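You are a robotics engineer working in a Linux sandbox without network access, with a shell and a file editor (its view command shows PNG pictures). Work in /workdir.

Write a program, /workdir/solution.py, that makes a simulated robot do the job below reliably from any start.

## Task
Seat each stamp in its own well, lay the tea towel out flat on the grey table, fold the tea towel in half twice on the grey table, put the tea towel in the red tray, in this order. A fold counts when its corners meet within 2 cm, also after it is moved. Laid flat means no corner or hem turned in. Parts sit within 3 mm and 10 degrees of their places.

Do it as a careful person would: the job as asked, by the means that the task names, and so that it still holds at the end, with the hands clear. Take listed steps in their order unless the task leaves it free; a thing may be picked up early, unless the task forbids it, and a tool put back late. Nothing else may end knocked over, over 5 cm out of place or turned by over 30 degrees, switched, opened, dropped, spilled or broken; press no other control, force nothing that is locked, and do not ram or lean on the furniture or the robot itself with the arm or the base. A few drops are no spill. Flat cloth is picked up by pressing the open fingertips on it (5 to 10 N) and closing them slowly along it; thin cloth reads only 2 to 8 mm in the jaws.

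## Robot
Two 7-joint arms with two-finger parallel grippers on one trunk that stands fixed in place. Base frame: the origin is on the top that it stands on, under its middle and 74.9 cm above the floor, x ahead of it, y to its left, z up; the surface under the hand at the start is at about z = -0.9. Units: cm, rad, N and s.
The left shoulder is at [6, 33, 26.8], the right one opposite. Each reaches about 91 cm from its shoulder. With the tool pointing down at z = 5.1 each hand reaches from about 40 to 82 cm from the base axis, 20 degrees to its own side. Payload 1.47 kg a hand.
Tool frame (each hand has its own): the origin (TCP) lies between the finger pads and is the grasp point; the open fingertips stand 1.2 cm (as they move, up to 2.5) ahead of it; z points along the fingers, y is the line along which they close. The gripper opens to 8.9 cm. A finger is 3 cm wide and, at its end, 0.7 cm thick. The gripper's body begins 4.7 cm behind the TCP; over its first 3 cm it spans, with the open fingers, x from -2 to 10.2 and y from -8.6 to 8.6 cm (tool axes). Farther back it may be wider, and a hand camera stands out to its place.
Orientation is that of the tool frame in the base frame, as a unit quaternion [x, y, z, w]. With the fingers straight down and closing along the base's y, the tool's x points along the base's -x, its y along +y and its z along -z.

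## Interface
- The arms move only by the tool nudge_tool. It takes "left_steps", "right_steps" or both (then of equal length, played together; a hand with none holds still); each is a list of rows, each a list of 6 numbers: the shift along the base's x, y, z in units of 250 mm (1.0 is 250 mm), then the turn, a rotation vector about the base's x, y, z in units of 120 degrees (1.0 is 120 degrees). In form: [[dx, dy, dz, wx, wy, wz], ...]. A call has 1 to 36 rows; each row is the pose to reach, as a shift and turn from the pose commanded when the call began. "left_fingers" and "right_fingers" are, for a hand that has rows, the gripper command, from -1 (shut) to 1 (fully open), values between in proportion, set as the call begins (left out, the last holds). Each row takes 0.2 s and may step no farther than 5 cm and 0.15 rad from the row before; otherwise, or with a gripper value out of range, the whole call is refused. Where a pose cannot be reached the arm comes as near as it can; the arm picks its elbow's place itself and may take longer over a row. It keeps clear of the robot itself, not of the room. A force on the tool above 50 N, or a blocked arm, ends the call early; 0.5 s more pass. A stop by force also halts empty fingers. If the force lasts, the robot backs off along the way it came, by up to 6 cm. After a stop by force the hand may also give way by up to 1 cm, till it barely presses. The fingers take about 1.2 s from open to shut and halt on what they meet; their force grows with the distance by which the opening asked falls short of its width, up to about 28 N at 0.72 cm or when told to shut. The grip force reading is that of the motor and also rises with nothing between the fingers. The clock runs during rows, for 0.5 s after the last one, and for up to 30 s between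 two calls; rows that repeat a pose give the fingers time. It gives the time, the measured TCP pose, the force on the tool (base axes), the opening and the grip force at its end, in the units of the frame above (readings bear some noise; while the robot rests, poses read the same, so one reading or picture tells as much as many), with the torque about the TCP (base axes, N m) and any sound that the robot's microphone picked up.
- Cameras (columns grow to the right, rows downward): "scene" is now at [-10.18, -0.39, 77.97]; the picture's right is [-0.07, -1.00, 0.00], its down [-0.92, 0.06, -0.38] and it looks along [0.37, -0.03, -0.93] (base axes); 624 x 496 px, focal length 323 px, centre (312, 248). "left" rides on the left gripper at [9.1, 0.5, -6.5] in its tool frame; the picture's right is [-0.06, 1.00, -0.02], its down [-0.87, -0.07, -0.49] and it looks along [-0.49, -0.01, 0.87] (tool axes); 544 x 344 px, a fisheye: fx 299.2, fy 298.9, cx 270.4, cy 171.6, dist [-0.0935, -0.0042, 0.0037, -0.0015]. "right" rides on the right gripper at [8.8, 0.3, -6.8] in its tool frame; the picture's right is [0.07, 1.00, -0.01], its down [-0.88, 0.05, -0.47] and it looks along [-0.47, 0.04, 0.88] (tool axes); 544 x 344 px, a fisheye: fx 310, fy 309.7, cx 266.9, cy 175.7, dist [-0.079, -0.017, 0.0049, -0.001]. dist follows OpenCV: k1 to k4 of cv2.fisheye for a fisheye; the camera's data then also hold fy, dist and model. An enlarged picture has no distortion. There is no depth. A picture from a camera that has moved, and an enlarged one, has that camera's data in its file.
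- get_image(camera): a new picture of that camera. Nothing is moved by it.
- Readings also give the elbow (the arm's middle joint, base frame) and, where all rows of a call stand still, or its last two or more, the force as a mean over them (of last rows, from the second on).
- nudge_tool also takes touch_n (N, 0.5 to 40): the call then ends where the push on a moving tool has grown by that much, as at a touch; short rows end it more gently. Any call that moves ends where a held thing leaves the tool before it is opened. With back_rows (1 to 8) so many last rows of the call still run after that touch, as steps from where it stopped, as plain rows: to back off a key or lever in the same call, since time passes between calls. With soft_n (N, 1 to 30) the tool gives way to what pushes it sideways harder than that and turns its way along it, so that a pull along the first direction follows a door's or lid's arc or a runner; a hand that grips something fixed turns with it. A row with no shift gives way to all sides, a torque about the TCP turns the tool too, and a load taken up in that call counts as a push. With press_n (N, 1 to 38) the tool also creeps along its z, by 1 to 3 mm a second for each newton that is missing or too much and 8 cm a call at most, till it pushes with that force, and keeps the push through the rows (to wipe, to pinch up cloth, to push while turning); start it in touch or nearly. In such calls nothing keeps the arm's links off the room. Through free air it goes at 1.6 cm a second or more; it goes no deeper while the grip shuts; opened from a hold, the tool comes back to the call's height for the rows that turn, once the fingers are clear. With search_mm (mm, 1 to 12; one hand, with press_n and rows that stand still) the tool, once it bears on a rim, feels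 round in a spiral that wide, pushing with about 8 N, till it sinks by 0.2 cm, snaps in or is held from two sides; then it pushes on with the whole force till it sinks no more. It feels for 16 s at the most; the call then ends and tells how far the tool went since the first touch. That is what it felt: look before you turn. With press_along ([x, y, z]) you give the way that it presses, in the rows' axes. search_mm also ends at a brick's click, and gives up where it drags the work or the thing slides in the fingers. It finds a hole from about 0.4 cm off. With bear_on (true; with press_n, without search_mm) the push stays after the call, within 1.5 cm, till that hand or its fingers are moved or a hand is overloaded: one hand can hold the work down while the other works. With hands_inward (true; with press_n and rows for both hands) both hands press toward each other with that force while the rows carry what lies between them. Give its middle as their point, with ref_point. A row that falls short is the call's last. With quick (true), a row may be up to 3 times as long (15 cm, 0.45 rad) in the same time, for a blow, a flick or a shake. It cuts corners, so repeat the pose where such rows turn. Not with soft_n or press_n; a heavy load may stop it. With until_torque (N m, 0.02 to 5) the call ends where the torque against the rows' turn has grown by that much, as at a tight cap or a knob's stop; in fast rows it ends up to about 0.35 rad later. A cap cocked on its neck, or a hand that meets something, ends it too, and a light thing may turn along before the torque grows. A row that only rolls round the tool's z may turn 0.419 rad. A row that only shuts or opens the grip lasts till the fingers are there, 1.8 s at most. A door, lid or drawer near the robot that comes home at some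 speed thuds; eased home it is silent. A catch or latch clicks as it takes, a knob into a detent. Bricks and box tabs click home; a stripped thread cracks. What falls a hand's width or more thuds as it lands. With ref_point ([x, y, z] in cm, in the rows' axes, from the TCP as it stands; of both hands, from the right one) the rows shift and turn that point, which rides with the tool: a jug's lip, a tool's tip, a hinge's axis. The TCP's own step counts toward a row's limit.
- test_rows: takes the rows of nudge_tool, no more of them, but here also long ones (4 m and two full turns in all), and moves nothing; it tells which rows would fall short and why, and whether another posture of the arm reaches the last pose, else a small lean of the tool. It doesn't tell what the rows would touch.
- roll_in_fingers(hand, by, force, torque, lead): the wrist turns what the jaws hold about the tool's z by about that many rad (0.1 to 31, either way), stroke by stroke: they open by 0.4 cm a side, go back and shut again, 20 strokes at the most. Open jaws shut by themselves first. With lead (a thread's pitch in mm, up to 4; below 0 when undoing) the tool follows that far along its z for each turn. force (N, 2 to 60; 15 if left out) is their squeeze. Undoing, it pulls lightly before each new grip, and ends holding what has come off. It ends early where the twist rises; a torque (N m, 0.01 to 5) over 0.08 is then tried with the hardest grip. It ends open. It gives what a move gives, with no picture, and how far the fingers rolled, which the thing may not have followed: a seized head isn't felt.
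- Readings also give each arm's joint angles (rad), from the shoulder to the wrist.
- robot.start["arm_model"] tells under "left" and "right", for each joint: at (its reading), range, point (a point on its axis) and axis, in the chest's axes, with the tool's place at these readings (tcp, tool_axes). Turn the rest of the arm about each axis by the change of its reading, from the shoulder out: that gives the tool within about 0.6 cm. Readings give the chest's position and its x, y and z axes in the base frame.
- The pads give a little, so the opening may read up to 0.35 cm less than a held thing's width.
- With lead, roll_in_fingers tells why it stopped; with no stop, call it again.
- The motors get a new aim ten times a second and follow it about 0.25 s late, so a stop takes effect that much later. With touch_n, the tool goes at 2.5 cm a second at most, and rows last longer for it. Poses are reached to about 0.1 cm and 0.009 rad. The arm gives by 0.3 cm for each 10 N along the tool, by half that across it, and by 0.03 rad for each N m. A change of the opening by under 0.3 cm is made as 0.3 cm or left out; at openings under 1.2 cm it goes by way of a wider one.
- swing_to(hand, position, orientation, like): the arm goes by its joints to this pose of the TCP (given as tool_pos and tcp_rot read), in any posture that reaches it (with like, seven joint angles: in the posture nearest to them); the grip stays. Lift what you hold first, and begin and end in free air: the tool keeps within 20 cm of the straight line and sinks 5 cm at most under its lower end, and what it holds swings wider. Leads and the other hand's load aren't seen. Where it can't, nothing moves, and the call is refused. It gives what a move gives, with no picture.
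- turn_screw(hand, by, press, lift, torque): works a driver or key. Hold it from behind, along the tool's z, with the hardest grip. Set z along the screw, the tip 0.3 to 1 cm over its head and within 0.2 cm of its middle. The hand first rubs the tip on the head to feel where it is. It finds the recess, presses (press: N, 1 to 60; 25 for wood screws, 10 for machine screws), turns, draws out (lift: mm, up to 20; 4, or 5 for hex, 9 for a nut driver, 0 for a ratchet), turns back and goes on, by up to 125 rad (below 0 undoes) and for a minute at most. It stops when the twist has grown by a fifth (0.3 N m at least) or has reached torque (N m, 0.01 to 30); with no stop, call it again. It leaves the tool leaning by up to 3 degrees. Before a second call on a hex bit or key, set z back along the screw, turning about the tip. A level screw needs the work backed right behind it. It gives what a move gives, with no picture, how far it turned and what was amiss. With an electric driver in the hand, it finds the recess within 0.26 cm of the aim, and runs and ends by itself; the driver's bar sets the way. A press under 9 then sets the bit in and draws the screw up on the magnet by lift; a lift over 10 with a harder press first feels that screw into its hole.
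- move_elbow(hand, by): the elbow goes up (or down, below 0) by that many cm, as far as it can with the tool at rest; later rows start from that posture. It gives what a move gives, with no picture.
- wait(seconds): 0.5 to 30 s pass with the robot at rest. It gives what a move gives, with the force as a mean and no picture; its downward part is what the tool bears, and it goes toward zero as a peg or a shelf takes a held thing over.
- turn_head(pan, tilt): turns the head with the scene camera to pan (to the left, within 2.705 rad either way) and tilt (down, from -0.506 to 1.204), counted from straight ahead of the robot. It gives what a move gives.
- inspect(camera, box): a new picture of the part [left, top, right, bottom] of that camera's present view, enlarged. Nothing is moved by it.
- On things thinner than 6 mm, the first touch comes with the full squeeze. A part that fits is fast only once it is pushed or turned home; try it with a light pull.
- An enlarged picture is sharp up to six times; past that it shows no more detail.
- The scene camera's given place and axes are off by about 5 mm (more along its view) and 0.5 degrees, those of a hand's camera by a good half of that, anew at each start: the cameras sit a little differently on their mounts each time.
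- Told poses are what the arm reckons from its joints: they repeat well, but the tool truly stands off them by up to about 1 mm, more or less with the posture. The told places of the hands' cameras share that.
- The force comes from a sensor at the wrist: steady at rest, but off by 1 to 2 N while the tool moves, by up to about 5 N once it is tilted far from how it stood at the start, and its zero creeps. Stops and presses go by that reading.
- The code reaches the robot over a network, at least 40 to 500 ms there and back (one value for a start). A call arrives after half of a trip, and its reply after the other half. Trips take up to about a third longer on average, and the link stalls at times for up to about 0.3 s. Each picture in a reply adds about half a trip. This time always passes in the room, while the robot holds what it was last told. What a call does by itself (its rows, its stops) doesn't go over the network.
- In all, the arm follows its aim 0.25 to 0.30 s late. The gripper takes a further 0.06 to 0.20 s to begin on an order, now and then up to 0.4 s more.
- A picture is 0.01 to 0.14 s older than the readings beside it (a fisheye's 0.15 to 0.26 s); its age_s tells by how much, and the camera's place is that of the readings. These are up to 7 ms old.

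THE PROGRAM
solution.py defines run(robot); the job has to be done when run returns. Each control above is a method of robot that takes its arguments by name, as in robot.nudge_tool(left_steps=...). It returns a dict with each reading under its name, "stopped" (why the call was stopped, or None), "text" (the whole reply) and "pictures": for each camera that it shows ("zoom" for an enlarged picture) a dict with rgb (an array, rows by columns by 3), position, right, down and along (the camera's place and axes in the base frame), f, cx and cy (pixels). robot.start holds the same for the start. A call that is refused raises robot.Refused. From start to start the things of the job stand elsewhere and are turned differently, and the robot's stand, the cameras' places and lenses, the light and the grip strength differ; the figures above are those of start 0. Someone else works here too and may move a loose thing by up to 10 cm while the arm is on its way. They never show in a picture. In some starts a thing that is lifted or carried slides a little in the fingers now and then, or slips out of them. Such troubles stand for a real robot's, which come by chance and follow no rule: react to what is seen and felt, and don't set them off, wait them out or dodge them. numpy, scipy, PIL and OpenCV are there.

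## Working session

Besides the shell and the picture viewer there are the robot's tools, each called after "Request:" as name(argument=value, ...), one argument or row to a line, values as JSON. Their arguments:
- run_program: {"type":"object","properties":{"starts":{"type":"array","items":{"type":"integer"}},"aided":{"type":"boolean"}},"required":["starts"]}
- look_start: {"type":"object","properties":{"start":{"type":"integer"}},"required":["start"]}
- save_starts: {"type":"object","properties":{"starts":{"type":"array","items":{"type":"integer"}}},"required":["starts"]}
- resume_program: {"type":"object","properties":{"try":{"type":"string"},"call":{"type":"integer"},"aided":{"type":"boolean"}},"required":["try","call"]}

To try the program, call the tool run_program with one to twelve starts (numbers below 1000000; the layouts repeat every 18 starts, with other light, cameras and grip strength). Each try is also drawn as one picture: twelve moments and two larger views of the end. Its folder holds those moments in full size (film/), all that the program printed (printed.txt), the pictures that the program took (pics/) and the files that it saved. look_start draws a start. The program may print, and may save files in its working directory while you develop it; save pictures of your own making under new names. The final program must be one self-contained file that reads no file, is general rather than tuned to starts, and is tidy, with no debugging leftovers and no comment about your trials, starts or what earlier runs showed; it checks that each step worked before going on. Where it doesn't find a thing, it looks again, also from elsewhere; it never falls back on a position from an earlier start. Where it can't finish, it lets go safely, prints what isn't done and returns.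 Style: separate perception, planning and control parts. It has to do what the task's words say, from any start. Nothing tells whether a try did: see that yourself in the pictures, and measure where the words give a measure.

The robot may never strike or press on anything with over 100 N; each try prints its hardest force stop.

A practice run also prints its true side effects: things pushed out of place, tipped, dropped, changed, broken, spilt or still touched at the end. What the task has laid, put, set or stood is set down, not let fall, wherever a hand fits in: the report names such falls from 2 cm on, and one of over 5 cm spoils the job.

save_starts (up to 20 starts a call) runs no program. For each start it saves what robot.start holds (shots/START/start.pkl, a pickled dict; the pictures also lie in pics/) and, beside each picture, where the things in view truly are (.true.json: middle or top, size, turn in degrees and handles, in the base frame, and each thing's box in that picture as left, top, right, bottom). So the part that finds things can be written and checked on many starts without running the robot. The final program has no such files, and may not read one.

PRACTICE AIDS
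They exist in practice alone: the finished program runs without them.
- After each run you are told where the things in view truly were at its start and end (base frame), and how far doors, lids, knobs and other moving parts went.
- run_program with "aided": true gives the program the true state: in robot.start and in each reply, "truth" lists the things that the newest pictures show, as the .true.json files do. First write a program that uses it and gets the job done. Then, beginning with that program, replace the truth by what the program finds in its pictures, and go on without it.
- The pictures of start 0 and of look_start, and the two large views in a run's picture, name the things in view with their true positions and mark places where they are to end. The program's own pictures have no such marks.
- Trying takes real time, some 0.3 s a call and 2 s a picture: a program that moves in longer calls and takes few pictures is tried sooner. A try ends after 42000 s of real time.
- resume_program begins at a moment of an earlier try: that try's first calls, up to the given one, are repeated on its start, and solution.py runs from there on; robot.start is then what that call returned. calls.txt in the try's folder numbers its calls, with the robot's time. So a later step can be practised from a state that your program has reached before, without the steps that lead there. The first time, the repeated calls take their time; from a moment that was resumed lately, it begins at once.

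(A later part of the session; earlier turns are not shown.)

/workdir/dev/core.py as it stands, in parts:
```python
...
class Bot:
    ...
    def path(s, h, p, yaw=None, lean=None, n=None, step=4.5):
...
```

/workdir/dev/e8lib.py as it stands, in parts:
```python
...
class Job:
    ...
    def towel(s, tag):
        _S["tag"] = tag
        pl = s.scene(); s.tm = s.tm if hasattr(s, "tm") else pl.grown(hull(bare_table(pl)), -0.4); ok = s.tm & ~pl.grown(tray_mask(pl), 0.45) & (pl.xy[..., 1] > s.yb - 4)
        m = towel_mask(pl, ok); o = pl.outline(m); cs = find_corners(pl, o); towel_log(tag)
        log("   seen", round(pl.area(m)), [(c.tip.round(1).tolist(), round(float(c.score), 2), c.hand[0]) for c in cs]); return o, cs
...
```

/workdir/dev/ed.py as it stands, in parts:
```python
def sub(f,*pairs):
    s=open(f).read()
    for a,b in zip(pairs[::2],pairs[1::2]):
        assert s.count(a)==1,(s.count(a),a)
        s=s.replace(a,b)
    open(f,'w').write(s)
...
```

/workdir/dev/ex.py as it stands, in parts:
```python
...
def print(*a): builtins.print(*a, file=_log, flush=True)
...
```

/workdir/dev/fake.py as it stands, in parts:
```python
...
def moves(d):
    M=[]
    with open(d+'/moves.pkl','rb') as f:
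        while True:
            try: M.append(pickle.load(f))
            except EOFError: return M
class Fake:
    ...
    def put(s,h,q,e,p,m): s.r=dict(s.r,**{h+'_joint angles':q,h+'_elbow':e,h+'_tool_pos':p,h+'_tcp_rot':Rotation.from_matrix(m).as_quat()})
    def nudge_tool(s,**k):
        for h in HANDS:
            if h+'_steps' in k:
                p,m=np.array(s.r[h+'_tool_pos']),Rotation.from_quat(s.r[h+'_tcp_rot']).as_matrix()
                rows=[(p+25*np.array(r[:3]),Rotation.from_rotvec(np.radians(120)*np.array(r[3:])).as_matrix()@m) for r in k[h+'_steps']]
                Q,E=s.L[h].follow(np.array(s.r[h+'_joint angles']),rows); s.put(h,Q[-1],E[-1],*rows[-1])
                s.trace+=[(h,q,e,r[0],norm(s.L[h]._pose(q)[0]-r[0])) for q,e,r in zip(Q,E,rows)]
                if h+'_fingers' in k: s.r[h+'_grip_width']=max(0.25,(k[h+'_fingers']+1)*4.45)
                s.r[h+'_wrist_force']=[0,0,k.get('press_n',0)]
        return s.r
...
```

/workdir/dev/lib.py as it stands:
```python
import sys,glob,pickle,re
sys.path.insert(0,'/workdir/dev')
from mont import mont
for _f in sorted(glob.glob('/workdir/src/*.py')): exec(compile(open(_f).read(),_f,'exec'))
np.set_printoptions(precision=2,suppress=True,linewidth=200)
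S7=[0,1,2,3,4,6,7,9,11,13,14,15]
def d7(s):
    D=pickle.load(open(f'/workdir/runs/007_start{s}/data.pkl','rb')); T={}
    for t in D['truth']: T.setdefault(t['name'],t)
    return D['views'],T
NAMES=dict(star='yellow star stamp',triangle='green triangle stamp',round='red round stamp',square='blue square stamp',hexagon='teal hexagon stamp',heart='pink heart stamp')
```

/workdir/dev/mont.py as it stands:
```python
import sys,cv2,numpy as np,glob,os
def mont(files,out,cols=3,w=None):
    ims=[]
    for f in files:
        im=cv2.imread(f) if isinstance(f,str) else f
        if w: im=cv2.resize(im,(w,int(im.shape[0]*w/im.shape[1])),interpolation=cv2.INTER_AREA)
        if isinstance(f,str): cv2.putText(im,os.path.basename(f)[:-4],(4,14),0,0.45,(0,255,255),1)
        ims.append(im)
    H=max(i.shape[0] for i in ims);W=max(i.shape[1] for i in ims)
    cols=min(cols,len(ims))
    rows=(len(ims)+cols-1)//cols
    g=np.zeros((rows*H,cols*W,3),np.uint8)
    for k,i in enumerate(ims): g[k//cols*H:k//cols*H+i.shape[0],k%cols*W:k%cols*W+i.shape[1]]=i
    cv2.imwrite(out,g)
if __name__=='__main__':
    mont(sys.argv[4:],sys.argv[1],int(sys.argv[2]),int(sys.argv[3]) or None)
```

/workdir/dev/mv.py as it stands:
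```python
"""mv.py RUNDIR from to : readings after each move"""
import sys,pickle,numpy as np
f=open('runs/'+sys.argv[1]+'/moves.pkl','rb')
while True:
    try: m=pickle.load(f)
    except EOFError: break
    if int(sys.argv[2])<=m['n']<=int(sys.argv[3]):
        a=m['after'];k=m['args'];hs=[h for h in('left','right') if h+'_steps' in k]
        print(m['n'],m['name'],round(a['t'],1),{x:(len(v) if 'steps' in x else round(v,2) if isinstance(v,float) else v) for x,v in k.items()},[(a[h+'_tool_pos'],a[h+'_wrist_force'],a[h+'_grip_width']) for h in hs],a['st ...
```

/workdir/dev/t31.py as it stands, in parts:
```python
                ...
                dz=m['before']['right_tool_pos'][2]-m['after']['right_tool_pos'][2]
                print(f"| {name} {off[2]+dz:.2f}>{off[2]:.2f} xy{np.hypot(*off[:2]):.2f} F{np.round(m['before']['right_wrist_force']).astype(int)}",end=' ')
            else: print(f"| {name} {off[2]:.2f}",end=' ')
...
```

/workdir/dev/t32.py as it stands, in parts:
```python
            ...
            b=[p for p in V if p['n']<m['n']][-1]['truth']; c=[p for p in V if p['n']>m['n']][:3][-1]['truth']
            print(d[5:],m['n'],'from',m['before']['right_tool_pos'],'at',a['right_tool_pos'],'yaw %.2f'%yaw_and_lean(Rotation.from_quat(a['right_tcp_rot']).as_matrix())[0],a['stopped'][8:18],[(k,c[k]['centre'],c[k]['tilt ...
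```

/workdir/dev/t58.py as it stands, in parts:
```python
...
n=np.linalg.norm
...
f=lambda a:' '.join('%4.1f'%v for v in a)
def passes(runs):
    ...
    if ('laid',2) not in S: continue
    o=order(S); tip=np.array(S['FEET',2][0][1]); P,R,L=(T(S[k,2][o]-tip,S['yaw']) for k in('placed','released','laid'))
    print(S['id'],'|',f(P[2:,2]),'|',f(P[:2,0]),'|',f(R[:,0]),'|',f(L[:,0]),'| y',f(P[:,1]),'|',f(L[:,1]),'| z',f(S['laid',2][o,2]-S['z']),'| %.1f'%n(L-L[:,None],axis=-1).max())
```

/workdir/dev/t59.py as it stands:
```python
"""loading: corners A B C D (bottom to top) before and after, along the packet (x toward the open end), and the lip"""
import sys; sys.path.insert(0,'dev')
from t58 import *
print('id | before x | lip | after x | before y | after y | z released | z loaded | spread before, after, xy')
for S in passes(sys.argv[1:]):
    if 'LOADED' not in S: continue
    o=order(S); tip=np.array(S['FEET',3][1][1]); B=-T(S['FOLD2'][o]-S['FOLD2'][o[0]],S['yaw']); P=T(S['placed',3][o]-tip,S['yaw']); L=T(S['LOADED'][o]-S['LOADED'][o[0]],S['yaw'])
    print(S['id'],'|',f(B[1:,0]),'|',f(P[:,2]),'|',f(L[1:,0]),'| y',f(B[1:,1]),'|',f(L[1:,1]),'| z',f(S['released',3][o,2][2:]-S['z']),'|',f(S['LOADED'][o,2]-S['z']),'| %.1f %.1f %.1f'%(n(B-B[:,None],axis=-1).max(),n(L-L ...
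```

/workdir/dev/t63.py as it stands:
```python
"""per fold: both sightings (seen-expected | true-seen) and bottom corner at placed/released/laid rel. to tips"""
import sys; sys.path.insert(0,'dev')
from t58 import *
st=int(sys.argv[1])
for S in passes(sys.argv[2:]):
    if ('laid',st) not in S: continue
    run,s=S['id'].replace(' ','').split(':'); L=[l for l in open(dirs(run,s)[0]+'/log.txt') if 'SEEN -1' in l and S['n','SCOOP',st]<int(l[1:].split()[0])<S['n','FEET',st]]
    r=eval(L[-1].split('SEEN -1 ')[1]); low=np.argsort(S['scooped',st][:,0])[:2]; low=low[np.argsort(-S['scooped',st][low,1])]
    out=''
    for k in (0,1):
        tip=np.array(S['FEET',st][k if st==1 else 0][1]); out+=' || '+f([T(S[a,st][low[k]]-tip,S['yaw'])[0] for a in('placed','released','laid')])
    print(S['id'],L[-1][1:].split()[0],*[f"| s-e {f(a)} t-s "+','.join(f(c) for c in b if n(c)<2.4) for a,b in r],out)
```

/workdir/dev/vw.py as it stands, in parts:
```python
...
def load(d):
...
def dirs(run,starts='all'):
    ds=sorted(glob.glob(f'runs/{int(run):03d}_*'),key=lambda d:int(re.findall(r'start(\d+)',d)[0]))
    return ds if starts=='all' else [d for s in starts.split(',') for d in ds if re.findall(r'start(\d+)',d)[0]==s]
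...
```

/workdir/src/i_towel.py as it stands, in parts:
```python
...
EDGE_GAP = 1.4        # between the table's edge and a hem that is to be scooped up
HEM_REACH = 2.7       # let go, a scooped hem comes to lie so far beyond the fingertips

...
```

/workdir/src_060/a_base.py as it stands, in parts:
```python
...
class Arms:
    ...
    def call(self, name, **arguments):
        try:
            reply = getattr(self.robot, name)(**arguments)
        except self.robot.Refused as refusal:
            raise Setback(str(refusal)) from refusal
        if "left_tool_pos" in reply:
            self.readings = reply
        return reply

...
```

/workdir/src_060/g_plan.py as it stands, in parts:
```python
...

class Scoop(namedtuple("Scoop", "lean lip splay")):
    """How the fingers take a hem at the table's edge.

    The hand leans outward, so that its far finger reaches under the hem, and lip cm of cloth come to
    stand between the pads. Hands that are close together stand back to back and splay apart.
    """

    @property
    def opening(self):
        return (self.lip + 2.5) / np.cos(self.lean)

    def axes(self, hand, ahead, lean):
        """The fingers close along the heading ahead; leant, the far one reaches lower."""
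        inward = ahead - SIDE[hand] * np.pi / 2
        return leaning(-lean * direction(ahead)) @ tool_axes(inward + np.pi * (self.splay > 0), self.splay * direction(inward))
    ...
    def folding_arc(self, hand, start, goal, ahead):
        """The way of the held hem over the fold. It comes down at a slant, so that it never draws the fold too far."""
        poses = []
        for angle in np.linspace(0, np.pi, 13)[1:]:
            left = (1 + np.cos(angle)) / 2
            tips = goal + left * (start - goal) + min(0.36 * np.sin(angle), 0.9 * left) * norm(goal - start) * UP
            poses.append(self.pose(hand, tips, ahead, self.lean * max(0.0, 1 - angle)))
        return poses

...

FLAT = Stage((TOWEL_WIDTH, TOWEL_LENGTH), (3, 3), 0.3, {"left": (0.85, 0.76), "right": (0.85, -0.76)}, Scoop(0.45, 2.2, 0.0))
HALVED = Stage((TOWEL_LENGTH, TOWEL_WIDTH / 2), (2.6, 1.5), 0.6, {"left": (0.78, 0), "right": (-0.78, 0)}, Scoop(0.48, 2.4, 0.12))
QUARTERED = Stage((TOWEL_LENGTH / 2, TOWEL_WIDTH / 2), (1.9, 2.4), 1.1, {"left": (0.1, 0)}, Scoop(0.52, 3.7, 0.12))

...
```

```bash
cd /workdir && python3 dev/t63.py 2 60; python3 dev/t58.py 60 | cut -c1-220
```

```text
60:  84 471 | s-e  0.2  0.2 t-s -0.2 -0.5, 0.2 -0.9 | s-e -0.3 -0.2 t-s   || -3.1 -3.1 -3.1 || -2.7 -2.7 -2.7
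60:  85 423 | s-e -0.1  0.1 t-s -0.1 -0.3, 0.5 -0.5 | s-e -0.0 -0.1 t-s   || -3.0 -3.0 -2.9 || -2.5 -2.4 -2.4
60:  85 826 | s-e -0.2  0.2 t-s  0.7 -1.0, 0.2  0.1 | s-e  0.1 -0.2 t-s   || -2.6 -2.6 -2.5 || -2.1 -2.2 -2.3
60:  86 482 | s-e  1.0  0.7 t-s  0.7 -0.1, 0.1 -0.5 | s-e  0.1 -0.0 t-s   || -1.9 -1.8 -1.9 || -2.4 -2.4 -2.5
60:  86 963 | s-e -0.3 -0.0 t-s  0.8 -0.0, 0.1 -1.3 | s-e -0.1 -0.3 t-s   || -2.3 -2.3 -2.5 || -3.0 -3.0 -3.1
60:  87 455 | s-e  0.1  0.3 t-s -0.0 -0.3, 0.1 -0.6 | s-e -0.1 -0.2 t-s   || -3.0 -2.9 -2.9 || -2.9 -2.8 -2.8
60:  88 453 | s-e  0.4  0.1 t-s  0.1  0.1, 0.0 -0.7 | s-e -0.4 -0.1 t-s   || -2.6 -2.6 -2.7 || -2.8 -2.7 -2.9
60:  88 1046 | s-e  0.7 -0.0 t-s  0.3  0.0, 0.2 -0.2 | s-e  0.9 -0.2 t-s   || -2.6 -2.6 -2.7 || -2.5 -2.5 -2.5
60:  89 544 | s-e  0.4  0.1 t-s -0.3 -0.1, 0.1  0.0 | s-e -0.1 -0.2 t-s   || -3.1 -3.1 -3.1 || -2.7 -2.8 -2.8
60:  89 1204 | s-e -0.6  0.0 t-s -0.1 -1.1, 0.4 -0.1 | s-e -0.1 -0.3 t-s   || -3.2 -3.2 -3.2 || -3.7 -3.7 -3.7
60:  90 533 | s-e  0.6  0.5 t-s  0.1 -1.0,-0.2 -0.8 | s-e  0.2 -0.3 t-s   || -2.6 -2.5 -2.6 || -2.3 -2.5 -2.6
60:  90 1027 | s-e -0.3  0.1 t-s  0.4  0.0, 0.6  0.0 | s-e  0.3 -0.5 t-s   || -3.1 -3.0 -2.9 || -2.8 -2.7 -2.7
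60:  91 473 | s-e  0.6  0.0 t-s  0.1 -0.2, 0.5 -0.7 | s-e  0.0 -0.2 t-s   || -2.6 -2.6 -2.6 || -2.3 -2.3 -2.3
60:  91 853 | s-e  0.5  0.3 t-s  0.3 -0.8,-0.2 -0.5 | s-e -0.3 -0.0 t-s   || -2.7 -2.7 -2.5 || -2.3 -2.3 -2.2
60:  92 577 | s-e  1.0  0.0 t-s  0.0  0.2, 0.2 -0.3 | s-e -0.0 -0.2 t-s   || -2.7 -2.6 -2.6 || -2.5 -2.5 -2.4
60:  93 484 | s-e  0.3  0.2 t-s  0.0  0.2, 0.3 -0.3 | s-e -0.6  0.0 t-s   || -2.9 -2.9 -2.8 || -3.0 -2.9 -2.8
60:  93 889 | s-e -0.4  0.3 t-s  0.2  0.0, 0.4 -0.1 | s-e -0.6  0.0 t-s   || -3.2 -3.1 -3.1 || -3.0 -2.9 -2.9
60:  94 467 | s-e  0.2  0.1 t-s  0.5 -0.1, 0.2 -0.4 | s-e -0.0 -0.2 t-s   || -2.7 -2.6 -2.7 || -2.9 -2.8 -2.9
60:  94 1046 | s-e -0.5  0.3 t-s  0.2 -0.5, 0.5 -0.1 | s-e -0.6  0.2 t-s   || -2.9 -2.9 -2.8 || -3.3 -3.3 -3.2
60:  95 451 | s-e  0.6  0.2 t-s  0.3 -0.5, 0.2 -0.7 | s-e  0.1 -0.2 t-s   || -2.4 -2.3 -2.4 || -2.4 -2.4 -2.5
id | lip C D | placed x: A B | rel x: A B C D | laid x A B C D | y placed A B C D | y laid | z laid
60:  84 |  1.7  1.8 | -3.1 -2.7 | -3.1 -2.7 -2.5 -2.5 | -3.1 -2.7 -2.6 -2.5 | y  1.4  1.0  0.8  1.1 |  1.4  1.2  0.9  1.3 | z  0.1  0.3  0.6  1.0 | 1.1
60:  85 |  1.6  1.7 | -3.0 -2.5 | -3.0 -2.4 -2.9 -3.0 | -2.9 -2.4 -2.9 -2.9 | y  1.3  1.1  0.6  1.3 |  1.3  1.1  0.7  1.1 | z  0.1  0.3  0.3  0.7 | 0.6
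60:  85 |  1.2  1.6 | -2.6 -2.1 | -2.6 -2.2 -1.9 -2.2 | -2.5 -2.3 -1.9 -2.2 | y  1.9  0.6  1.5  1.0 |  2.0  0.7  1.7  1.2 | z  0.1  0.8  1.4  1.4 | 1.6
60:  86 |  1.6  1.8 | -1.9 -2.4 | -1.8 -2.4 -3.0 -3.0 | -1.9 -2.5 -3.1 -3.1 | y  2.0  1.6  0.3  1.4 |  2.0  1.7  0.4  1.2 | z  0.4  0.4  0.5  1.3 | 2.0
60:  86 |  1.7  1.8 | -2.3 -3.0 | -2.3 -3.0 -2.8 -2.5 | -2.5 -3.1 -2.9 -2.5 | y  1.5  0.2  1.1  1.1 |  1.4  0.3  1.1  1.4 | z  0.2  0.1  0.8  1.3 | 1.7
60:  87 |  1.7  1.8 | -3.0 -2.9 | -2.9 -2.8 -2.8 -2.9 | -2.9 -2.8 -2.7 -2.8 | y  1.6  1.3  0.7  1.2 |  1.6  1.4  0.7  1.1 | z  0.0  0.2  0.4  0.7 | 1.0
60:  88 |  1.9  1.9 | -2.6 -2.8 | -2.6 -2.7 -3.0 -2.4 | -2.7 -2.9 -3.2 -2.5 | y  2.0  1.2 -0.4  1.6 |  1.9  1.2 -0.4  2.1 | z  0.3  1.0  1.4  1.4 | 2.6
60:  88 |  1.9  1.5 | -2.5 -2.6 | -2.5 -2.6 -3.0 -2.5 | -2.5 -2.7 -3.0 -2.6 | y  1.4  1.6  1.1  1.6 |  1.4  1.7  1.4  2.0 | z  0.1  0.8  0.9  1.4 | 1.4
60:  89 |  1.7  1.6 | -3.1 -2.7 | -3.1 -2.8 -2.8 -3.0 | -3.1 -2.8 -2.8 -2.8 | y  1.7  1.7  0.9  1.6 |  1.8  1.8  1.1  1.7 | z  0.1  0.2  0.4  0.8 | 0.8
60:  89 |  1.9  1.8 | -3.2 -3.7 | -3.2 -3.7 -2.8 -2.3 | -3.2 -3.7 -2.9 -2.4 | y  1.3  0.2  1.6  1.1 |  1.3  0.2  1.6  1.1 | z  0.1  0.1  0.8  0.8 | 1.7
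60:  90 |  2.1  0.6 | -2.6 -2.3 | -2.5 -2.5 -3.3 -1.3 | -2.6 -2.6 -3.4 -1.6 | y  1.0  0.8  1.2  1.5 |  1.2  1.0  0.9  1.5 | z  0.1  0.7  0.7  1.5 | 2.0
60:  90 |  2.4  2.3 | -2.8 -3.1 | -2.7 -3.0 -2.9 -2.9 | -2.7 -2.9 -2.9 -3.0 | y  1.5  1.5  1.2 -0.2 |  1.6  1.6  2.0  0.5 | z  0.3  0.4  0.6  1.0 | 1.6
60:  91 |  2.3  2.1 | -2.6 -2.3 | -2.6 -2.3 -3.2 -2.9 | -2.6 -2.3 -3.2 -2.9 | y  1.4  1.0  0.4  0.9 |  1.4  1.0  0.8  1.0 | z  0.1  0.3  0.4  1.1 | 1.1
60:  91 |  2.0  0.9 | -2.7 -2.3 | -2.7 -2.3 -2.9 -1.6 | -2.5 -2.2 -2.8 -1.8 | y  1.6  1.2  0.8  1.3 |  1.7  1.4  1.0  1.1 | z  0.1  0.4  0.5  1.1 | 1.4
60:  92 |  1.6  0.6 | -2.7 -2.5 | -2.6 -2.5 -2.9 -2.1 | -2.6 -2.4 -2.9 -2.2 | y  1.8  1.4  1.4  1.4 |  1.8  1.4  1.0  1.2 | z  0.1  0.3  0.3  1.2 | 1.3
60:  93 |  1.8  1.8 | -2.9 -3.0 | -2.9 -2.9 -2.8 -2.5 | -2.8 -2.8 -2.7 -2.6 | y  2.2  1.7  0.6  1.7 |  2.2  1.9  0.9  1.8 | z  0.3  0.6  0.9  1.3 | 1.4
60:  93 |  1.9  1.7 | -3.0 -3.2 | -2.9 -3.1 -2.6 -2.1 | -2.9 -3.1 -2.7 -2.4 | y  1.9  1.9  1.3  1.2 |  2.3  2.4  1.8  2.0 | z  0.2  0.3  1.5  1.5 | 1.4
60:  94 |  1.8  1.8 | -2.7 -2.9 | -2.6 -2.8 -2.7 -2.7 | -2.7 -2.9 -2.8 -2.8 | y  1.6  1.3  0.2  1.5 |  1.7  1.4  0.4  1.3 | z  0.4  0.5  1.0  1.2 | 1.4
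60:  94 |  1.8  1.8 | -2.9 -3.3 | -2.9 -3.3 -2.6 -2.2 | -2.8 -3.2 -2.6 -2.2 | y  1.8  1.5  0.6  1.5 |  2.0  1.7  0.8  1.3 | z  0.2  0.4  0.9  0.7 | 1.5
60:  95 |  1.8  1.9 | -2.4 -2.4 | -2.3 -2.4 -2.7 -2.9 | -2.4 -2.5 -2.8 -2.8 | y  1.2  1.1  0.7  1.3 |  1.1  1.1  0.6  1.3 | z  0.0  0.2  0.3  0.5 | 0.7
```

```bash
cd /workdir && cat > dev/t64.py <<'E'
import sys; sys.path.insert(0,'dev')
from t58 import *
from fake import moves
R=[]
for S in passes(sys.argv[1:]):
    if ('laid',1) not in S or 'FOLD1' not in S: continue
    run,s=S['id'].replace(' ','').split(':'); M=[m for m in moves(dirs(run,s)[0]) if S['n','SCOOP',1]<m['n']<=S['n','FEET',1] and m['name']=='nudge_tool']
    F=S['FLAT']; o=np.argsort(F[:,0]); b,t=(p[np.argsort(-F[p,1])] for p in(o[:2],o[2:]))
    sp=lambda r:n(np.subtract(r['left_tool_pos'],r['right_tool_pos'])); fo=lambda r:(r['right_wrist_force'][1]-r['left_wrist_force'][1])/2
    d=lambda C,p:n(C[p[0]]-C[p[1]])
    r=[d(F,b),d(F,t),d(S['scooped',1],t),d(S['placed',1],t),sp(M[0]['after'])-sp(M[0]['before']),fo(M[0]['after'])-fo(M[0]['before']),fo(M[1]['after'])-fo(M[0]['before']),fo(M[-1]['after'])-fo(M[0]['before']),*(F[t,2]-S['z']),*(S['placed',1][t,2]-S['z']-1),*(S['released',1][t,2]-S['z']),*(S['FOLD1'][t,2]-S['z'])]
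    R.append(r); print(S['id'],f(r[:4]),'| stretch',f(r[4:8]),'| z flat',f(r[8:10]),'lip',f(r[10:12]),'rel',f(r[12:14]),'end',f(r[14:]))
R=np.array(R); z=R[:,14:].mean(1); print(np.round([np.corrcoef(R[:,i],z)[0,1] for i in range(14)],2))
E
python3 dev/t64.py 60
```

```text
60:  84 43.2 43.0 43.0 42.7 | stretch  0.7  1.6  0.0 -0.2 | z flat  0.1  0.8 lip  1.9  2.0 rel  0.5  0.3 end  0.4  0.3
60:  85 43.0 42.6 42.5 42.4 | stretch  0.7  0.1 -0.3  0.1 | z flat  0.1  0.3 lip  2.0  1.8 rel  1.2  0.3 end  1.0  0.3
60:  85 42.9 42.1 41.0 41.2 | stretch  1.1  1.4  0.2 -0.0 | z flat  1.6  0.7 lip  2.0  2.7 rel  0.3  1.1 end  0.2  1.0
60:  86 42.7 42.4 42.5 42.9 | stretch  1.2  0.7  0.3  0.1 | z flat  0.1  0.1 lip  1.8  1.8 rel  1.2  1.9 end  1.1  1.5
60:  86 41.9 41.3 42.1 42.7 | stretch  1.5  1.0  0.6  0.3 | z flat  0.8  1.0 lip  1.7  2.0 rel  0.2  0.1 end  0.2  0.1
60:  87 43.2 42.7 42.6 42.8 | stretch  1.0  1.6  0.1  0.1 | z flat  0.0  0.2 lip  1.9  1.7 rel  1.6  1.2 end  1.5  0.6
60:  88 42.9 41.8 41.6 42.7 | stretch  1.9  0.9 -1.1 -0.8 | z flat  0.1  0.1 lip  1.8  2.0 rel  0.9  2.0 end  0.9  2.0
60:  88 42.5 41.9 42.2 43.1 | stretch  1.8  1.2 -0.8 -0.9 | z flat  0.1  0.1 lip  2.1  2.8 rel  2.2  2.0 end  2.1  1.2
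60:  89 43.2 43.1 42.2 42.2 | stretch  0.8  1.7  0.2  0.1 | z flat  0.1  0.7 lip  2.6  1.9 rel  0.3  0.2 end  0.3  0.2
60:  89 42.5 43.1 43.0 43.0 | stretch  0.8  0.9  0.2  0.0 | z flat  1.2  0.6 lip  1.8  2.1 rel  0.2  0.1 end  0.3  0.1
60:  90 42.1 42.3 42.1 42.9 | stretch  1.7  1.3 -0.0  0.2 | z flat  0.1  0.2 lip  2.0  2.1 rel  1.5  1.1 end  1.4  1.0
60:  90 43.0 42.5 42.2 42.9 | stretch  1.6  1.7  0.1  0.2 | z flat  0.7  2.1 lip  3.1  3.3 rel  0.5  0.7 end  0.5  0.6
60:  91 42.8 42.3 42.4 42.4 | stretch  0.8  0.2 -0.4 -0.5 | z flat  0.1  0.2 lip  1.9  1.5 rel  0.6  1.2 end  0.7  1.2
60:  91 42.7 42.5 42.5 43.1 | stretch  1.4  1.3 -0.3 -0.3 | z flat  0.1  0.1 lip  2.0  1.8 rel  0.7  1.0 end  0.7  0.9
60:  92 42.6 42.9 42.3 42.4 | stretch  0.9  1.1  0.2  0.2 | z flat  0.1  0.2 lip  1.9  1.8 rel  2.0  1.0 end  1.7  0.6
60:  93 42.5 41.9 41.7 42.6 | stretch  1.7  1.4 -0.3 -0.5 | z flat  0.2  0.3 lip  1.9  2.1 rel  2.3  2.4 end  2.3  2.1
60:  93 42.1 42.8 42.6 43.0 | stretch  1.5  1.2 -0.0 -0.1 | z flat  1.9  1.6 lip  2.6  2.4 rel  0.4  0.6 end  0.4  0.3
60:  94 43.0 42.4 42.2 43.0 | stretch  1.8  1.6  0.3  0.2 | z flat  0.2  0.2 lip  2.0  2.1 rel  1.4  1.4 end  1.3  1.4
60:  94 42.9 42.2 41.9 43.0 | stretch  1.8  1.4  0.1  0.2 | z flat  0.3  2.1 lip  2.1  3.0 rel  1.6  0.4 end  1.6  0.3
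60:  95 43.0 42.9 42.7 42.6 | stretch  0.8  1.7  0.2  0.2 | z flat  0.0  0.4 lip  2.0  1.8 rel  0.6  0.2 end  0.5  0.2
[-0.02 -0.44 -0.38  0.17  0.52 -0.1  -0.52 -0.51 -0.49 -0.49 -0.3  -0.04  0.85  0.92]
```

```bash
cd /workdir && python3 - <<'E'
import sys; sys.path.insert(0,'dev')
from ed import *
sub('src/g_plan.py','namedtuple("Scoop", "lean lip splay")','namedtuple("Scoop", "lean lip splay descent")',
'''Hands that are close together stand back to back and splay apart.
''','''Hands that are close together stand back to back and splay apart.
    In a fold the hem comes down at the slope descent: steeper, it draws the fold too far; flatter, it drags the towel.
''',
'''"""The way of the held hem over the fold. It comes down at a slant, so that it never draws the fold too far."""''','''"""The way of the held hem over the fold."""''',
'0.9 * left','self.descent * left','Scoop(0.45, 2.2, 0.0)','Scoop(0.45, 2.2, 0.0, 1.6)','Scoop(0.48, 2.4, 0.12)','Scoop(0.48, 2.4, 0.12, 0.95)','Scoop(0.52, 3.7, 0.12)','Scoop(0.52, 3.7, 0.12, None)')
sub('src/i_towel.py','HEM_REACH = 2.7 ','HEM_REACH = 2.6 ')
E
python3 dev/t59.py 60 | cut -c1-200; grep -h "STOP" runs/060_start9[14]/log.txt | cut -c1-200; grep -n "LOADED\|SCOOP\|FOLD2\|TRAY\|SETBACK\|LOOK\|PINCH" runs/060_start90/log.txt | head -40 | cut -c1-170
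```

```text
id | before x | lip | after x | before y | after y | z released | z loaded | spread before, after, xy
60:  84 | -0.4 -0.6 -0.6 |  2.8  3.0  2.8  3.0 | -0.4 -0.8 -0.9 | y  0.2  0.5  0.1 |  0.3  0.8  0.3 | z  1.0  1.3 |  0.5  0.7  1.0  1.3 | 1.1 1.2 1.1 0.4 0.4
60:  85 | -0.5 -0.0 -0.0 |  1.7  1.6  2.6  2.9 | -0.6  0.0 -0.0 | y  0.2  0.6  0.2 | -0.0  0.7  0.2 | z  0.8  1.3 |  0.5  0.7  0.8  1.1 | 0.6 1.0 1.0 0.38 0.45
60:  85 | -0.2 -0.6 -0.4 |  1.5  2.1  2.3  2.5 |  0.1 -0.2 -0.2 | y  1.3  0.3  0.8 |  0.9  0.2  0.7 | z  1.8  1.8 |  0.5  1.3  1.7  1.8 | 1.6 1.5 0.9 0.35 0.45
60:  86 |  0.6  1.2  1.3 |  1.2  2.0  2.2  3.3 |  0.6  0.8  1.0 | y  0.3  1.6  0.8 |  0.3  1.6  0.5 | z  0.8  1.7 |  0.6  0.7  0.8  1.4 | 2.0 1.8 1.7 0.4 0.4
60:  86 |  0.7  0.6  0.2 |  1.6  2.5  3.0  3.0 |  0.4  0.2 -0.2 | y  1.2  0.4  0.1 |  1.0  0.3 -0.3 | z  1.5  1.9 |  0.8  0.8  1.4  1.8 | 1.6 1.7 1.4 0.4 0.4
60:  87 | -0.1 -0.2 -0.1 |  2.5  3.0  3.0  3.2 | -0.2 -0.6 -0.6 | y  0.2  0.9  0.5 |  0.1  0.8  0.4 | z  0.8  1.2 |  0.4  0.6  0.8  1.2 | 1.0 1.1 1.0 0.41 0.43
60:  88 |  0.2  0.5 -0.3 |  2.4  2.8  3.2  2.8 |  0.2 -0.1 -1.0 | y  0.7  2.3 -0.1 |  0.6  2.3 -0.4 | z  1.8  1.5 |  0.7  1.2  1.7  1.4 | 2.6 2.9 2.9 0.41 0.53
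60:  88 |  0.2  0.5  0.1 |  2.2  2.8  3.4  3.3 |  0.1  0.2 -0.4 | y -0.3  0.1 -0.6 | -0.2  0.2 -0.4 | z  1.7  2.5 |  0.5  1.4  1.5  2.3 | 1.4 1.9 0.8 0.41 0.44
60:  89 | -0.3 -0.3 -0.3 |  2.6  2.7  3.2  3.1 | -0.3 -0.4 -0.4 | y -0.0  0.7  0.1 |  0.1  0.9  0.2 | z  1.0  1.3 |  0.6  0.7  1.0  1.2 | 0.8 1.1 1.0 0.4 0.4
60:  89 |  0.4 -0.4 -0.9 |  1.7  2.6  2.0  1.8 |  0.6 -0.3 -1.0 | y  1.0 -0.3  0.1 |  0.6 -0.5 -0.0 | z  1.5  1.3 |  0.6  0.6  1.4  1.3 | 1.7 1.9 1.7 0.4 0.44
60:  90 | -0.0  0.8 -0.9 | -1.5 -0.6  2.3  1.7 |  0.7 -1.6 -3.2 | y  0.3  0.4 -0.2 | -2.4 -10.2 -10.7 | z  0.5  1.7 |  0.6  1.4  0.5  1.4 | 1.9 11.2 11.2 0.48 1.12
60:  90 |  0.2  0.2  0.3 |  1.6  2.1  3.2  3.3 |  0.2  0.5  0.3 | y -0.1 -0.4  1.1 |  0.1 -0.4  0.8 | z  1.0  1.6 |  0.7  0.9  0.9  1.5 | 1.6 1.4 1.2 0.41 0.44
60:  91 | -0.4  0.5  0.2 |  2.2  2.1  3.2  3.3 | -0.3  0.1  0.0 | y  0.4  0.7  0.4 |  0.2  0.7  0.4 | z  0.8  1.6 |  0.6  0.7  0.8  1.6 | 1.2 1.1 0.7 0.41 0.49
60:  91 | -0.4  0.3 -0.8 |  1.9  2.0  3.0  2.2 | -0.2 -0.1 -1.2 | y  0.4  0.8  0.6 |  0.2  0.9  0.5 | z  1.1  1.8 |  0.5  0.9  1.0  1.7 | 1.4 1.8 1.3 0.41 0.43
60:  92 | -0.3  0.3 -0.5 |  1.8  1.9  2.8  2.8 | -0.3 -0.1 -0.5 | y  0.4  0.8  0.7 |  0.3  0.8  0.7 | z  0.9  1.5 |  0.5  0.7  0.8  1.4 | 1.4 1.2 0.8 0.4 0.4
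60:  93 |  0.0  0.0 -0.2 |  3.1  3.2  3.2  3.2 | -0.2 -0.8 -1.0 | y  0.3  1.3  0.4 |  0.0  0.9  0.1 | z  1.4  1.7 |  0.9  1.0  1.3  1.5 | 1.4 1.3 1.2 0.4 0.44
60:  93 |  0.2 -0.2 -0.5 |  1.8  2.5  2.5  2.3 |  0.4  0.0 -0.6 | y -0.1  0.5  0.3 | -0.3  0.3 -0.1 | z  2.1  2.0 |  0.6  0.9  1.7  1.6 | 1.4 1.2 1.0 1.28 0.44
60:  94 |  0.2  0.1  0.1 |  1.9  2.1  2.9  3.1 |  0.3 -0.4 -0.5 | y  0.3  1.3  0.4 |  0.1  1.1  0.3 | z  1.3  1.6 |  0.9  1.0  1.2  1.6 | 1.4 1.2 1.2 0.4 0.45
60:  94 |  0.4 -0.2 -0.6 |  1.3  2.1  2.3  2.3 | -0.0 -0.8 -1.0 | y  0.3  1.3  0.8 |  0.2  1.0  0.7 | z  1.2  1.1 |  0.6  0.9  1.1  1.1 | 1.5 1.4 1.3 0.47 0.45
60:  95 |  0.1  0.4  0.4 |  1.9  2.1  2.9  3.1 | -0.1 -0.2 -0.2 | y -0.0  0.5 -0.2 |  0.2  0.6  0.0 | z  0.8  1.1 |  0.5  0.6  0.8  1.1 | 0.7 0.7 0.6 0.39 0.45
[85 t=156]   STOP stopped in row 2 (right hand): it sank and bears again, or is held from two sides; the commanded pose is now the measured one
[133 t=238]   STOP stopped in row 2 (right hand): it sank and bears again, or is held from two sides; the commanded pose is now the measured one
[204 t=359]   STOP stopped in row 2 (right hand): it sank and bears again, or is held from two sides; the commanded pose is now the measured one
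[616 t=1117]   STOP stopped in row 24 (left hand): the force on the tool passed its limit at 50 N (the readings are from after the stop); the commanded pose is now the measured one
[64 t=120]   STOP stopped in row 2 (right hand): it sank and bears again, or is held from two sides; the commanded pose is now the measured one
[184 t=344]   STOP stopped in row 2 (right hand): it sank and bears again, or is held from two sides; the commanded pose is now the measured one
[609 t=1142]   STOP stopped in row 1 (left hand): the force on the tool passed its limit at 64 N (the readings are from after the stop); the commanded pose is now the measured one
20:[203 t=344] TRAY [43.33 22.54] [28.97 22.32] 14.2 None
21:[215 t=364] TRAY [48.45 40.9 ] [28.94 22.34] -3.8 None
22:[218 t=368] LOOK 293 [([21.3, -5.9], 0.93, 'l')]
23:[228 t=385] PINCH True [('l', [22.74, -8.41, 0.56], 0.24, 27.6)]
24:[231 t=390] LOOK 485 [([50.9, 14.4], 0.89, 'r')]
25:[234 t=394] SETBACK the corner has moved ['run', '_take_long_hem', '_take']
26:[255 t=437] TRAY [48.46 40.89] [28.93 22.32] -3.8 None
28:[261 t=445] TRAY [48.45 40.88] [28.95 22.32] -3.8 None
29:[264 t=448] LOOK 671 [([35.6, 20.1], 0.88, 'r')]
30:[275 t=468] PINCH True [('r', [35.49, 16.23, 0.39], 0.2, 28.1)]
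31:[281 t=485] LOOK 259 [([46.2, -6.6], 0.71, 'r')]
32:[281 t=485] SETBACK the towel is still bunched up ['_sr2', 'run', '_take_long_hem']
33:[302 t=526] TRAY [48.48 40.9 ] [28.93 22.33] -3.8 None
35:[308 t=534] TRAY [48.47 40.88] [28.93 22.32] -3.7 None
36:[311 t=539] LOOK 663 [([55.8, 3.0], 0.58, 'r'), ([30.3, -4.3], 0.9, 'r')]
37:[322 t=557] PINCH True [('r', [32.09, -4.98, 0.59], 0.2, 27.7)]
38:[328 t=573] LOOK 605 [([25.5, 4.3], 0.91, 'r')]
39:[338 t=588] PINCH True [('l', [27.72, 4.32, 0.63], 0.2, 28.1)]
41:[351 t=620] LOOK 680 [([38.8, 8.7], 0.88, 'l'), ([38.8, -5.8], 0.79, 'r')]
42:[362 t=640] PINCH True [('l', [40.12, 5.53, 0.5], 0.24, 28.0)]
53:[442 t=800] SCOOP [('l', [62.42, 20.56, -0.1], 0.2, 28.0), ('r', [60.02, -19.74, -0.01], 0.2, 27.8)]
69:[521 t=935] SCOOP [('l', [61.54, 6.1, 0.04], 0.24, 27.4), ('r', [60.85, -6.46, 0.06], 0.27, 9.3)]
79:[569 t=1007] FOLD2 d03 d12 d01 d32 [0.7, 1.9, 0.8, 1.7] all 1.9 0.26 C [[21.4, 8.9, -0.2], [20.6, 8.8, -0.2], [22.3, 9.3, 0.6], [21.4, 9.2, -0.8]] yaw -0.058 z -0.86
80:[584 t=1041] TRAY [48.45 40.9 ] [28.95 22.33] -3.8 None
81:[596 t=1062] TRAY [41.08 24.21] [29.01 22.35] -3.7 None
87:[618 t=1098] SCOOP [('l', [61.55, 5.52, -0.07], 0.48, 4.1), ('r', [60.76, -7.98, 0.04], 1.12, 18.4)]
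92:[641 t=1135] LOADED d03 d12 d01 d32 [2.6, 1.9, 8.2, 11.2] all 11.2 0.24 C [[54.6, 24.1, 0.5], [51.8, 16.4, -0.4], [50.2, 16.0, 0.5], [54.0, 26.5, -0.3]] yaw -0.058 z -
93:[647 t=1144] TRAY [41.13 24.23] [29.   22.29] -3.8 (array([1.16, 1.79]), array([24.  , 16.07]))
94:[647 t=1144] SETBACK forced ['run', 'run', 'work']
95:[660 t=1165] TRAY [41.11 24.19] [29.02 22.37] -3.6 (array([1.17, 1.79]), array([23.96, 16.14]))
96:[669 t=1183] PINCH True [('l', [42.27, 25.99, 1.12], 0.41, 27.8)]
100:[690 t=1227] TRAY [42.81 22.59] [28.96 26.44] -3.2 (array([-0.17, -2.94]), array([28.94, 20.55]))
101:[702 t=1247] TRAY [45.8  41.86] [29.01 26.28] 3.3 (array([ 0.16, -2.82]), array([28.97, 20.63]))
102:[714 t=1266] TRAY [45.77 41.85] [29.04 26.54] 3.2 (array([ 0.15, -2.82]), array([29.03, 20.88]))
103:[726 t=1284] TRAY [45.78 41.85] [29.01 26.5 ] 3.4 (array([ 0.16, -2.86]), array([28.97, 20.75]))
104:[738 t=1303] TRAY [45.79 41.85] [28.99 26.48] 3.3 (array([ 0.16, -2.81]), array([28.98, 20.85]))
105:[738 t=1303] SETBACK the tray does not slide ['run', 'make_room', '_slide']
106:[750 t=1319] TRAY [45.77 41.86] [29.01 26.51] 3.3 (array([ 0.16, -2.82]), array([28.99, 20.86]))
107:[759 t=1336] PINCH True [('l', [45.92, 39.01, 0.87], 0.24, 27.8)]
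109:[780 t=1381] TRAY [45.66 43.34] [29.01 23.5 ] 3.2 None
```

```bash
cd /workdir && sed -n 82,91p runs/060_start90/log.txt | cut -c1-260; python3 - <<'E'
import sys; sys.path.insert(0,'dev')
from vw import *
print([(p['n'],p['cam'][0]) for p in load(dirs(60,'90')[0]) if 225<p['n']<236 or 565<p['n']<700])
E
python3 dev/mv.py 060_start90 604 618 | cut -c1-220
```

```text
[600 t=1069] SHEET [[60.7, 6.9], [39.3, 9.7], [37.8, -5.8], [59.6, -9.4]] sides [21.6  15.56 22.15 16.32] skew -1.68 gaps [0.21 0.46 0.11 1.13] dent 0.21
[606 t=1080] SEEN 1 [([-0.3, 0.2], []), ([-0.2, -0.1], [[-1.0, 1.1], [-0.2, 1.3], [-1.8, 0.8], [-0.9, 0.7]])]
[608 t=1084] LEAN 0.41
[618 t=1098]   SHORT left [62.76  5.6   3.17] None at [62.58  5.76  2.25] 1.53 shift shut_and_lift
[618 t=1098]   SHORT right [61.92 -8.07  2.99] None at [61.76 -8.35  2.36] -1.65 shift shut_and_lift
[618 t=1098] SCOOP [('l', [61.55, 5.52, -0.07], 0.48, 4.1), ('r', [60.76, -7.98, 0.04], 1.12, 18.4)]
[619 t=1098] scooped d03 d12 d01 d32 [0.1, 1.6, 0.8, 1.0] all 1.6 0.23 C [[61.8, -8.5, 1.6], [62.2, -8.2, 2.2], [61.0, -9.1, 1.7], [61.9, -8.6, 1.6]] yaw -0.058 z -0.86
[624 t=1116] FEET [('l', [49.76, 30.42, 1.14], 0.48, 4.3), ('r', [48.91, 16.93, 1.11], 1.12, 18.7)]
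[625 t=1116] placed d03 d12 d01 d32 [3.1, 1.5, 8.8, 12.3] all 12.3 0.23 C [[54.3, 23.8, 0.5], [50.0, 16.7, 3.4], [48.9, 15.9, 2.8], [53.9, 26.7, -0.4]] yaw -0.058 z -0.86
[632 t=1125] released d03 d12 d01 d32 [2.9, 2.2, 7.9, 11.5] all 11.5 0.24 C [[54.4, 23.8, 0.3], [51.8, 16.4, -0.4], [50.0, 15.9, 0.8], [54.0, 26.6, -0.3]] yaw -0.058 z -0.86
[(231, 's'), (234, 'r'), (568, 'r'), (580, 's'), (584, 'l'), (593, 's'), (596, 'l'), (600, 'r'), (604, 'l'), (606, 'r'), (627, 'l'), (629, 'r'), (634, 'l'), (636, 'r'), (644, 's'), (647, 'l'), (657, 's'), (660, 'l'), (687, 's'), (690, 'l'), (699, 's')]
605 wait 1080.3 {'seconds': 0.5} [] 
607 nudge_tool 1083.1 {'left_steps': 1, 'right_steps': 1, 'left_fingers': 0.6, 'right_fingers': 0.6} [([60.55, 5.77, 4.24], [-0.2, 0.1, -0.5], 7.07), ([59.73, -8.19, 4.23], [0.4, 0.8, 0.1], 7.07)] 
608 nudge_tool 1084.3 {'left_steps': 2, 'right_steps': 2, 'left_fingers': 0.6, 'right_fingers': 0.6} [([60.6, 5.9, 0.71], [-0.3, -0.1, -0.1], 7.07), ([59.73, -8.19, 0.72], [0.6, 0.7, 0.3], 7.07)] 
609 nudge_tool 1086.0 {'left_steps': 4, 'right_steps': 4, 'press_n': 5} [([60.2, 5.77, -0.2], [-0.1, -0.2, 0.0], 7.07), ([59.38, -8.13, -0.18], [0.7, 0.6, 0.8], 7.12)] 
610 nudge_tool 1087.6 {'left_steps': 4, 'right_steps': 4, 'press_n': 5} [([60.11, 5.73, -0.42], [0.2, 0.5, 5.5], 7.21), ([59.35, -8.05, -0.3], [1.4, 0.2, 4.3], 7.16)] 
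611 nudge_tool 1089.1 {'left_steps': 1, 'right_steps': 1, 'left_fingers': 0.34, 'right_fingers': 0.34, 'press_n': 5} [([60.36, 5.56, -0.01], [-2.0, 0.5, 11.9], 6.21), ([59.58, -7.93, 0.07], [-1.0, 0.9, 10.3], 6.12)] 
612 nudge_tool 1090.4 {'left_steps': 2, 'right_steps': 2, 'left_fingers': 0.07, 'right_fingers': 0.07, 'press_n': 5} [([61.04, 5.45, 0.42], [-3.6, 0.3, 14.7], 5.03), ([60.29, -7.91, 0.45], [-2.3, 0.4, 13.6], 5.03)] 
613 nudge_tool 1091.7 {'left_steps': 2, 'right_steps': 2, 'left_fingers': -0.19, 'right_fingers': -0.19, 'press_n': 5} [([61.83, 5.49, 0.83], [-3.0, -0.7, 14.2], 3.81), ([60.96, -7.98, 0.82], [-2.7, 0.9, 14.3], 3.81)] 
614 nudge_tool 1092.9 {'left_steps': 2, 'right_steps': 2, 'left_fingers': -0.46, 'right_fingers': -0.46, 'press_n': 5} [([62.33, 5.52, 1.17], [-3.4, -0.5, 14.3], 2.4), ([61.53, -7.99, 1.16], [-2.2, 0.8, 13.0], 2.6)] 
615 nudge_tool 1094.4 {'left_steps': 1, 'right_steps': 1, 'left_fingers': -0.72, 'right_fingers': -0.72, 'press_n': 5} [([62.69, 5.59, 1.39], [-3.2, 0.5, 13.8], 1.45), ([61.92, -8.01, 1.42], [-2.1, 1.0, 13.1], 1.45)] 
616 nudge_tool 1096.0 {'left_steps': 1, 'right_steps': 1, 'left_fingers': -1.0, 'right_fingers': -1.0} [([62.77, 5.6, 1.66], [-1.7, 0.1, 13.2], 0.8), ([61.92, -8.07, 1.49], [-0.6, 1.2, 9.7], 1.21)] 
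617 nudge_tool 1097.2 {'left_steps': 2, 'right_steps': 2, 'left_fingers': -1.0, 'right_fingers': -1.0} [([62.76, 5.6, 1.67], [-1.6, 0.2, 13.2], 0.8), ([61.92, -8.07, 1.49], [-0.5, 1.2, 9.6], 1.21)] 
618 nudge_tool 1098.4 {'left_steps': 2, 'right_steps': 2} [([62.58, 5.76, 2.25], [-0.4, -0.5, -0.1], 0.48), ([61.76, -8.35, 2.36], [0.7, 1.0, 0.2], 1.12)] 
```

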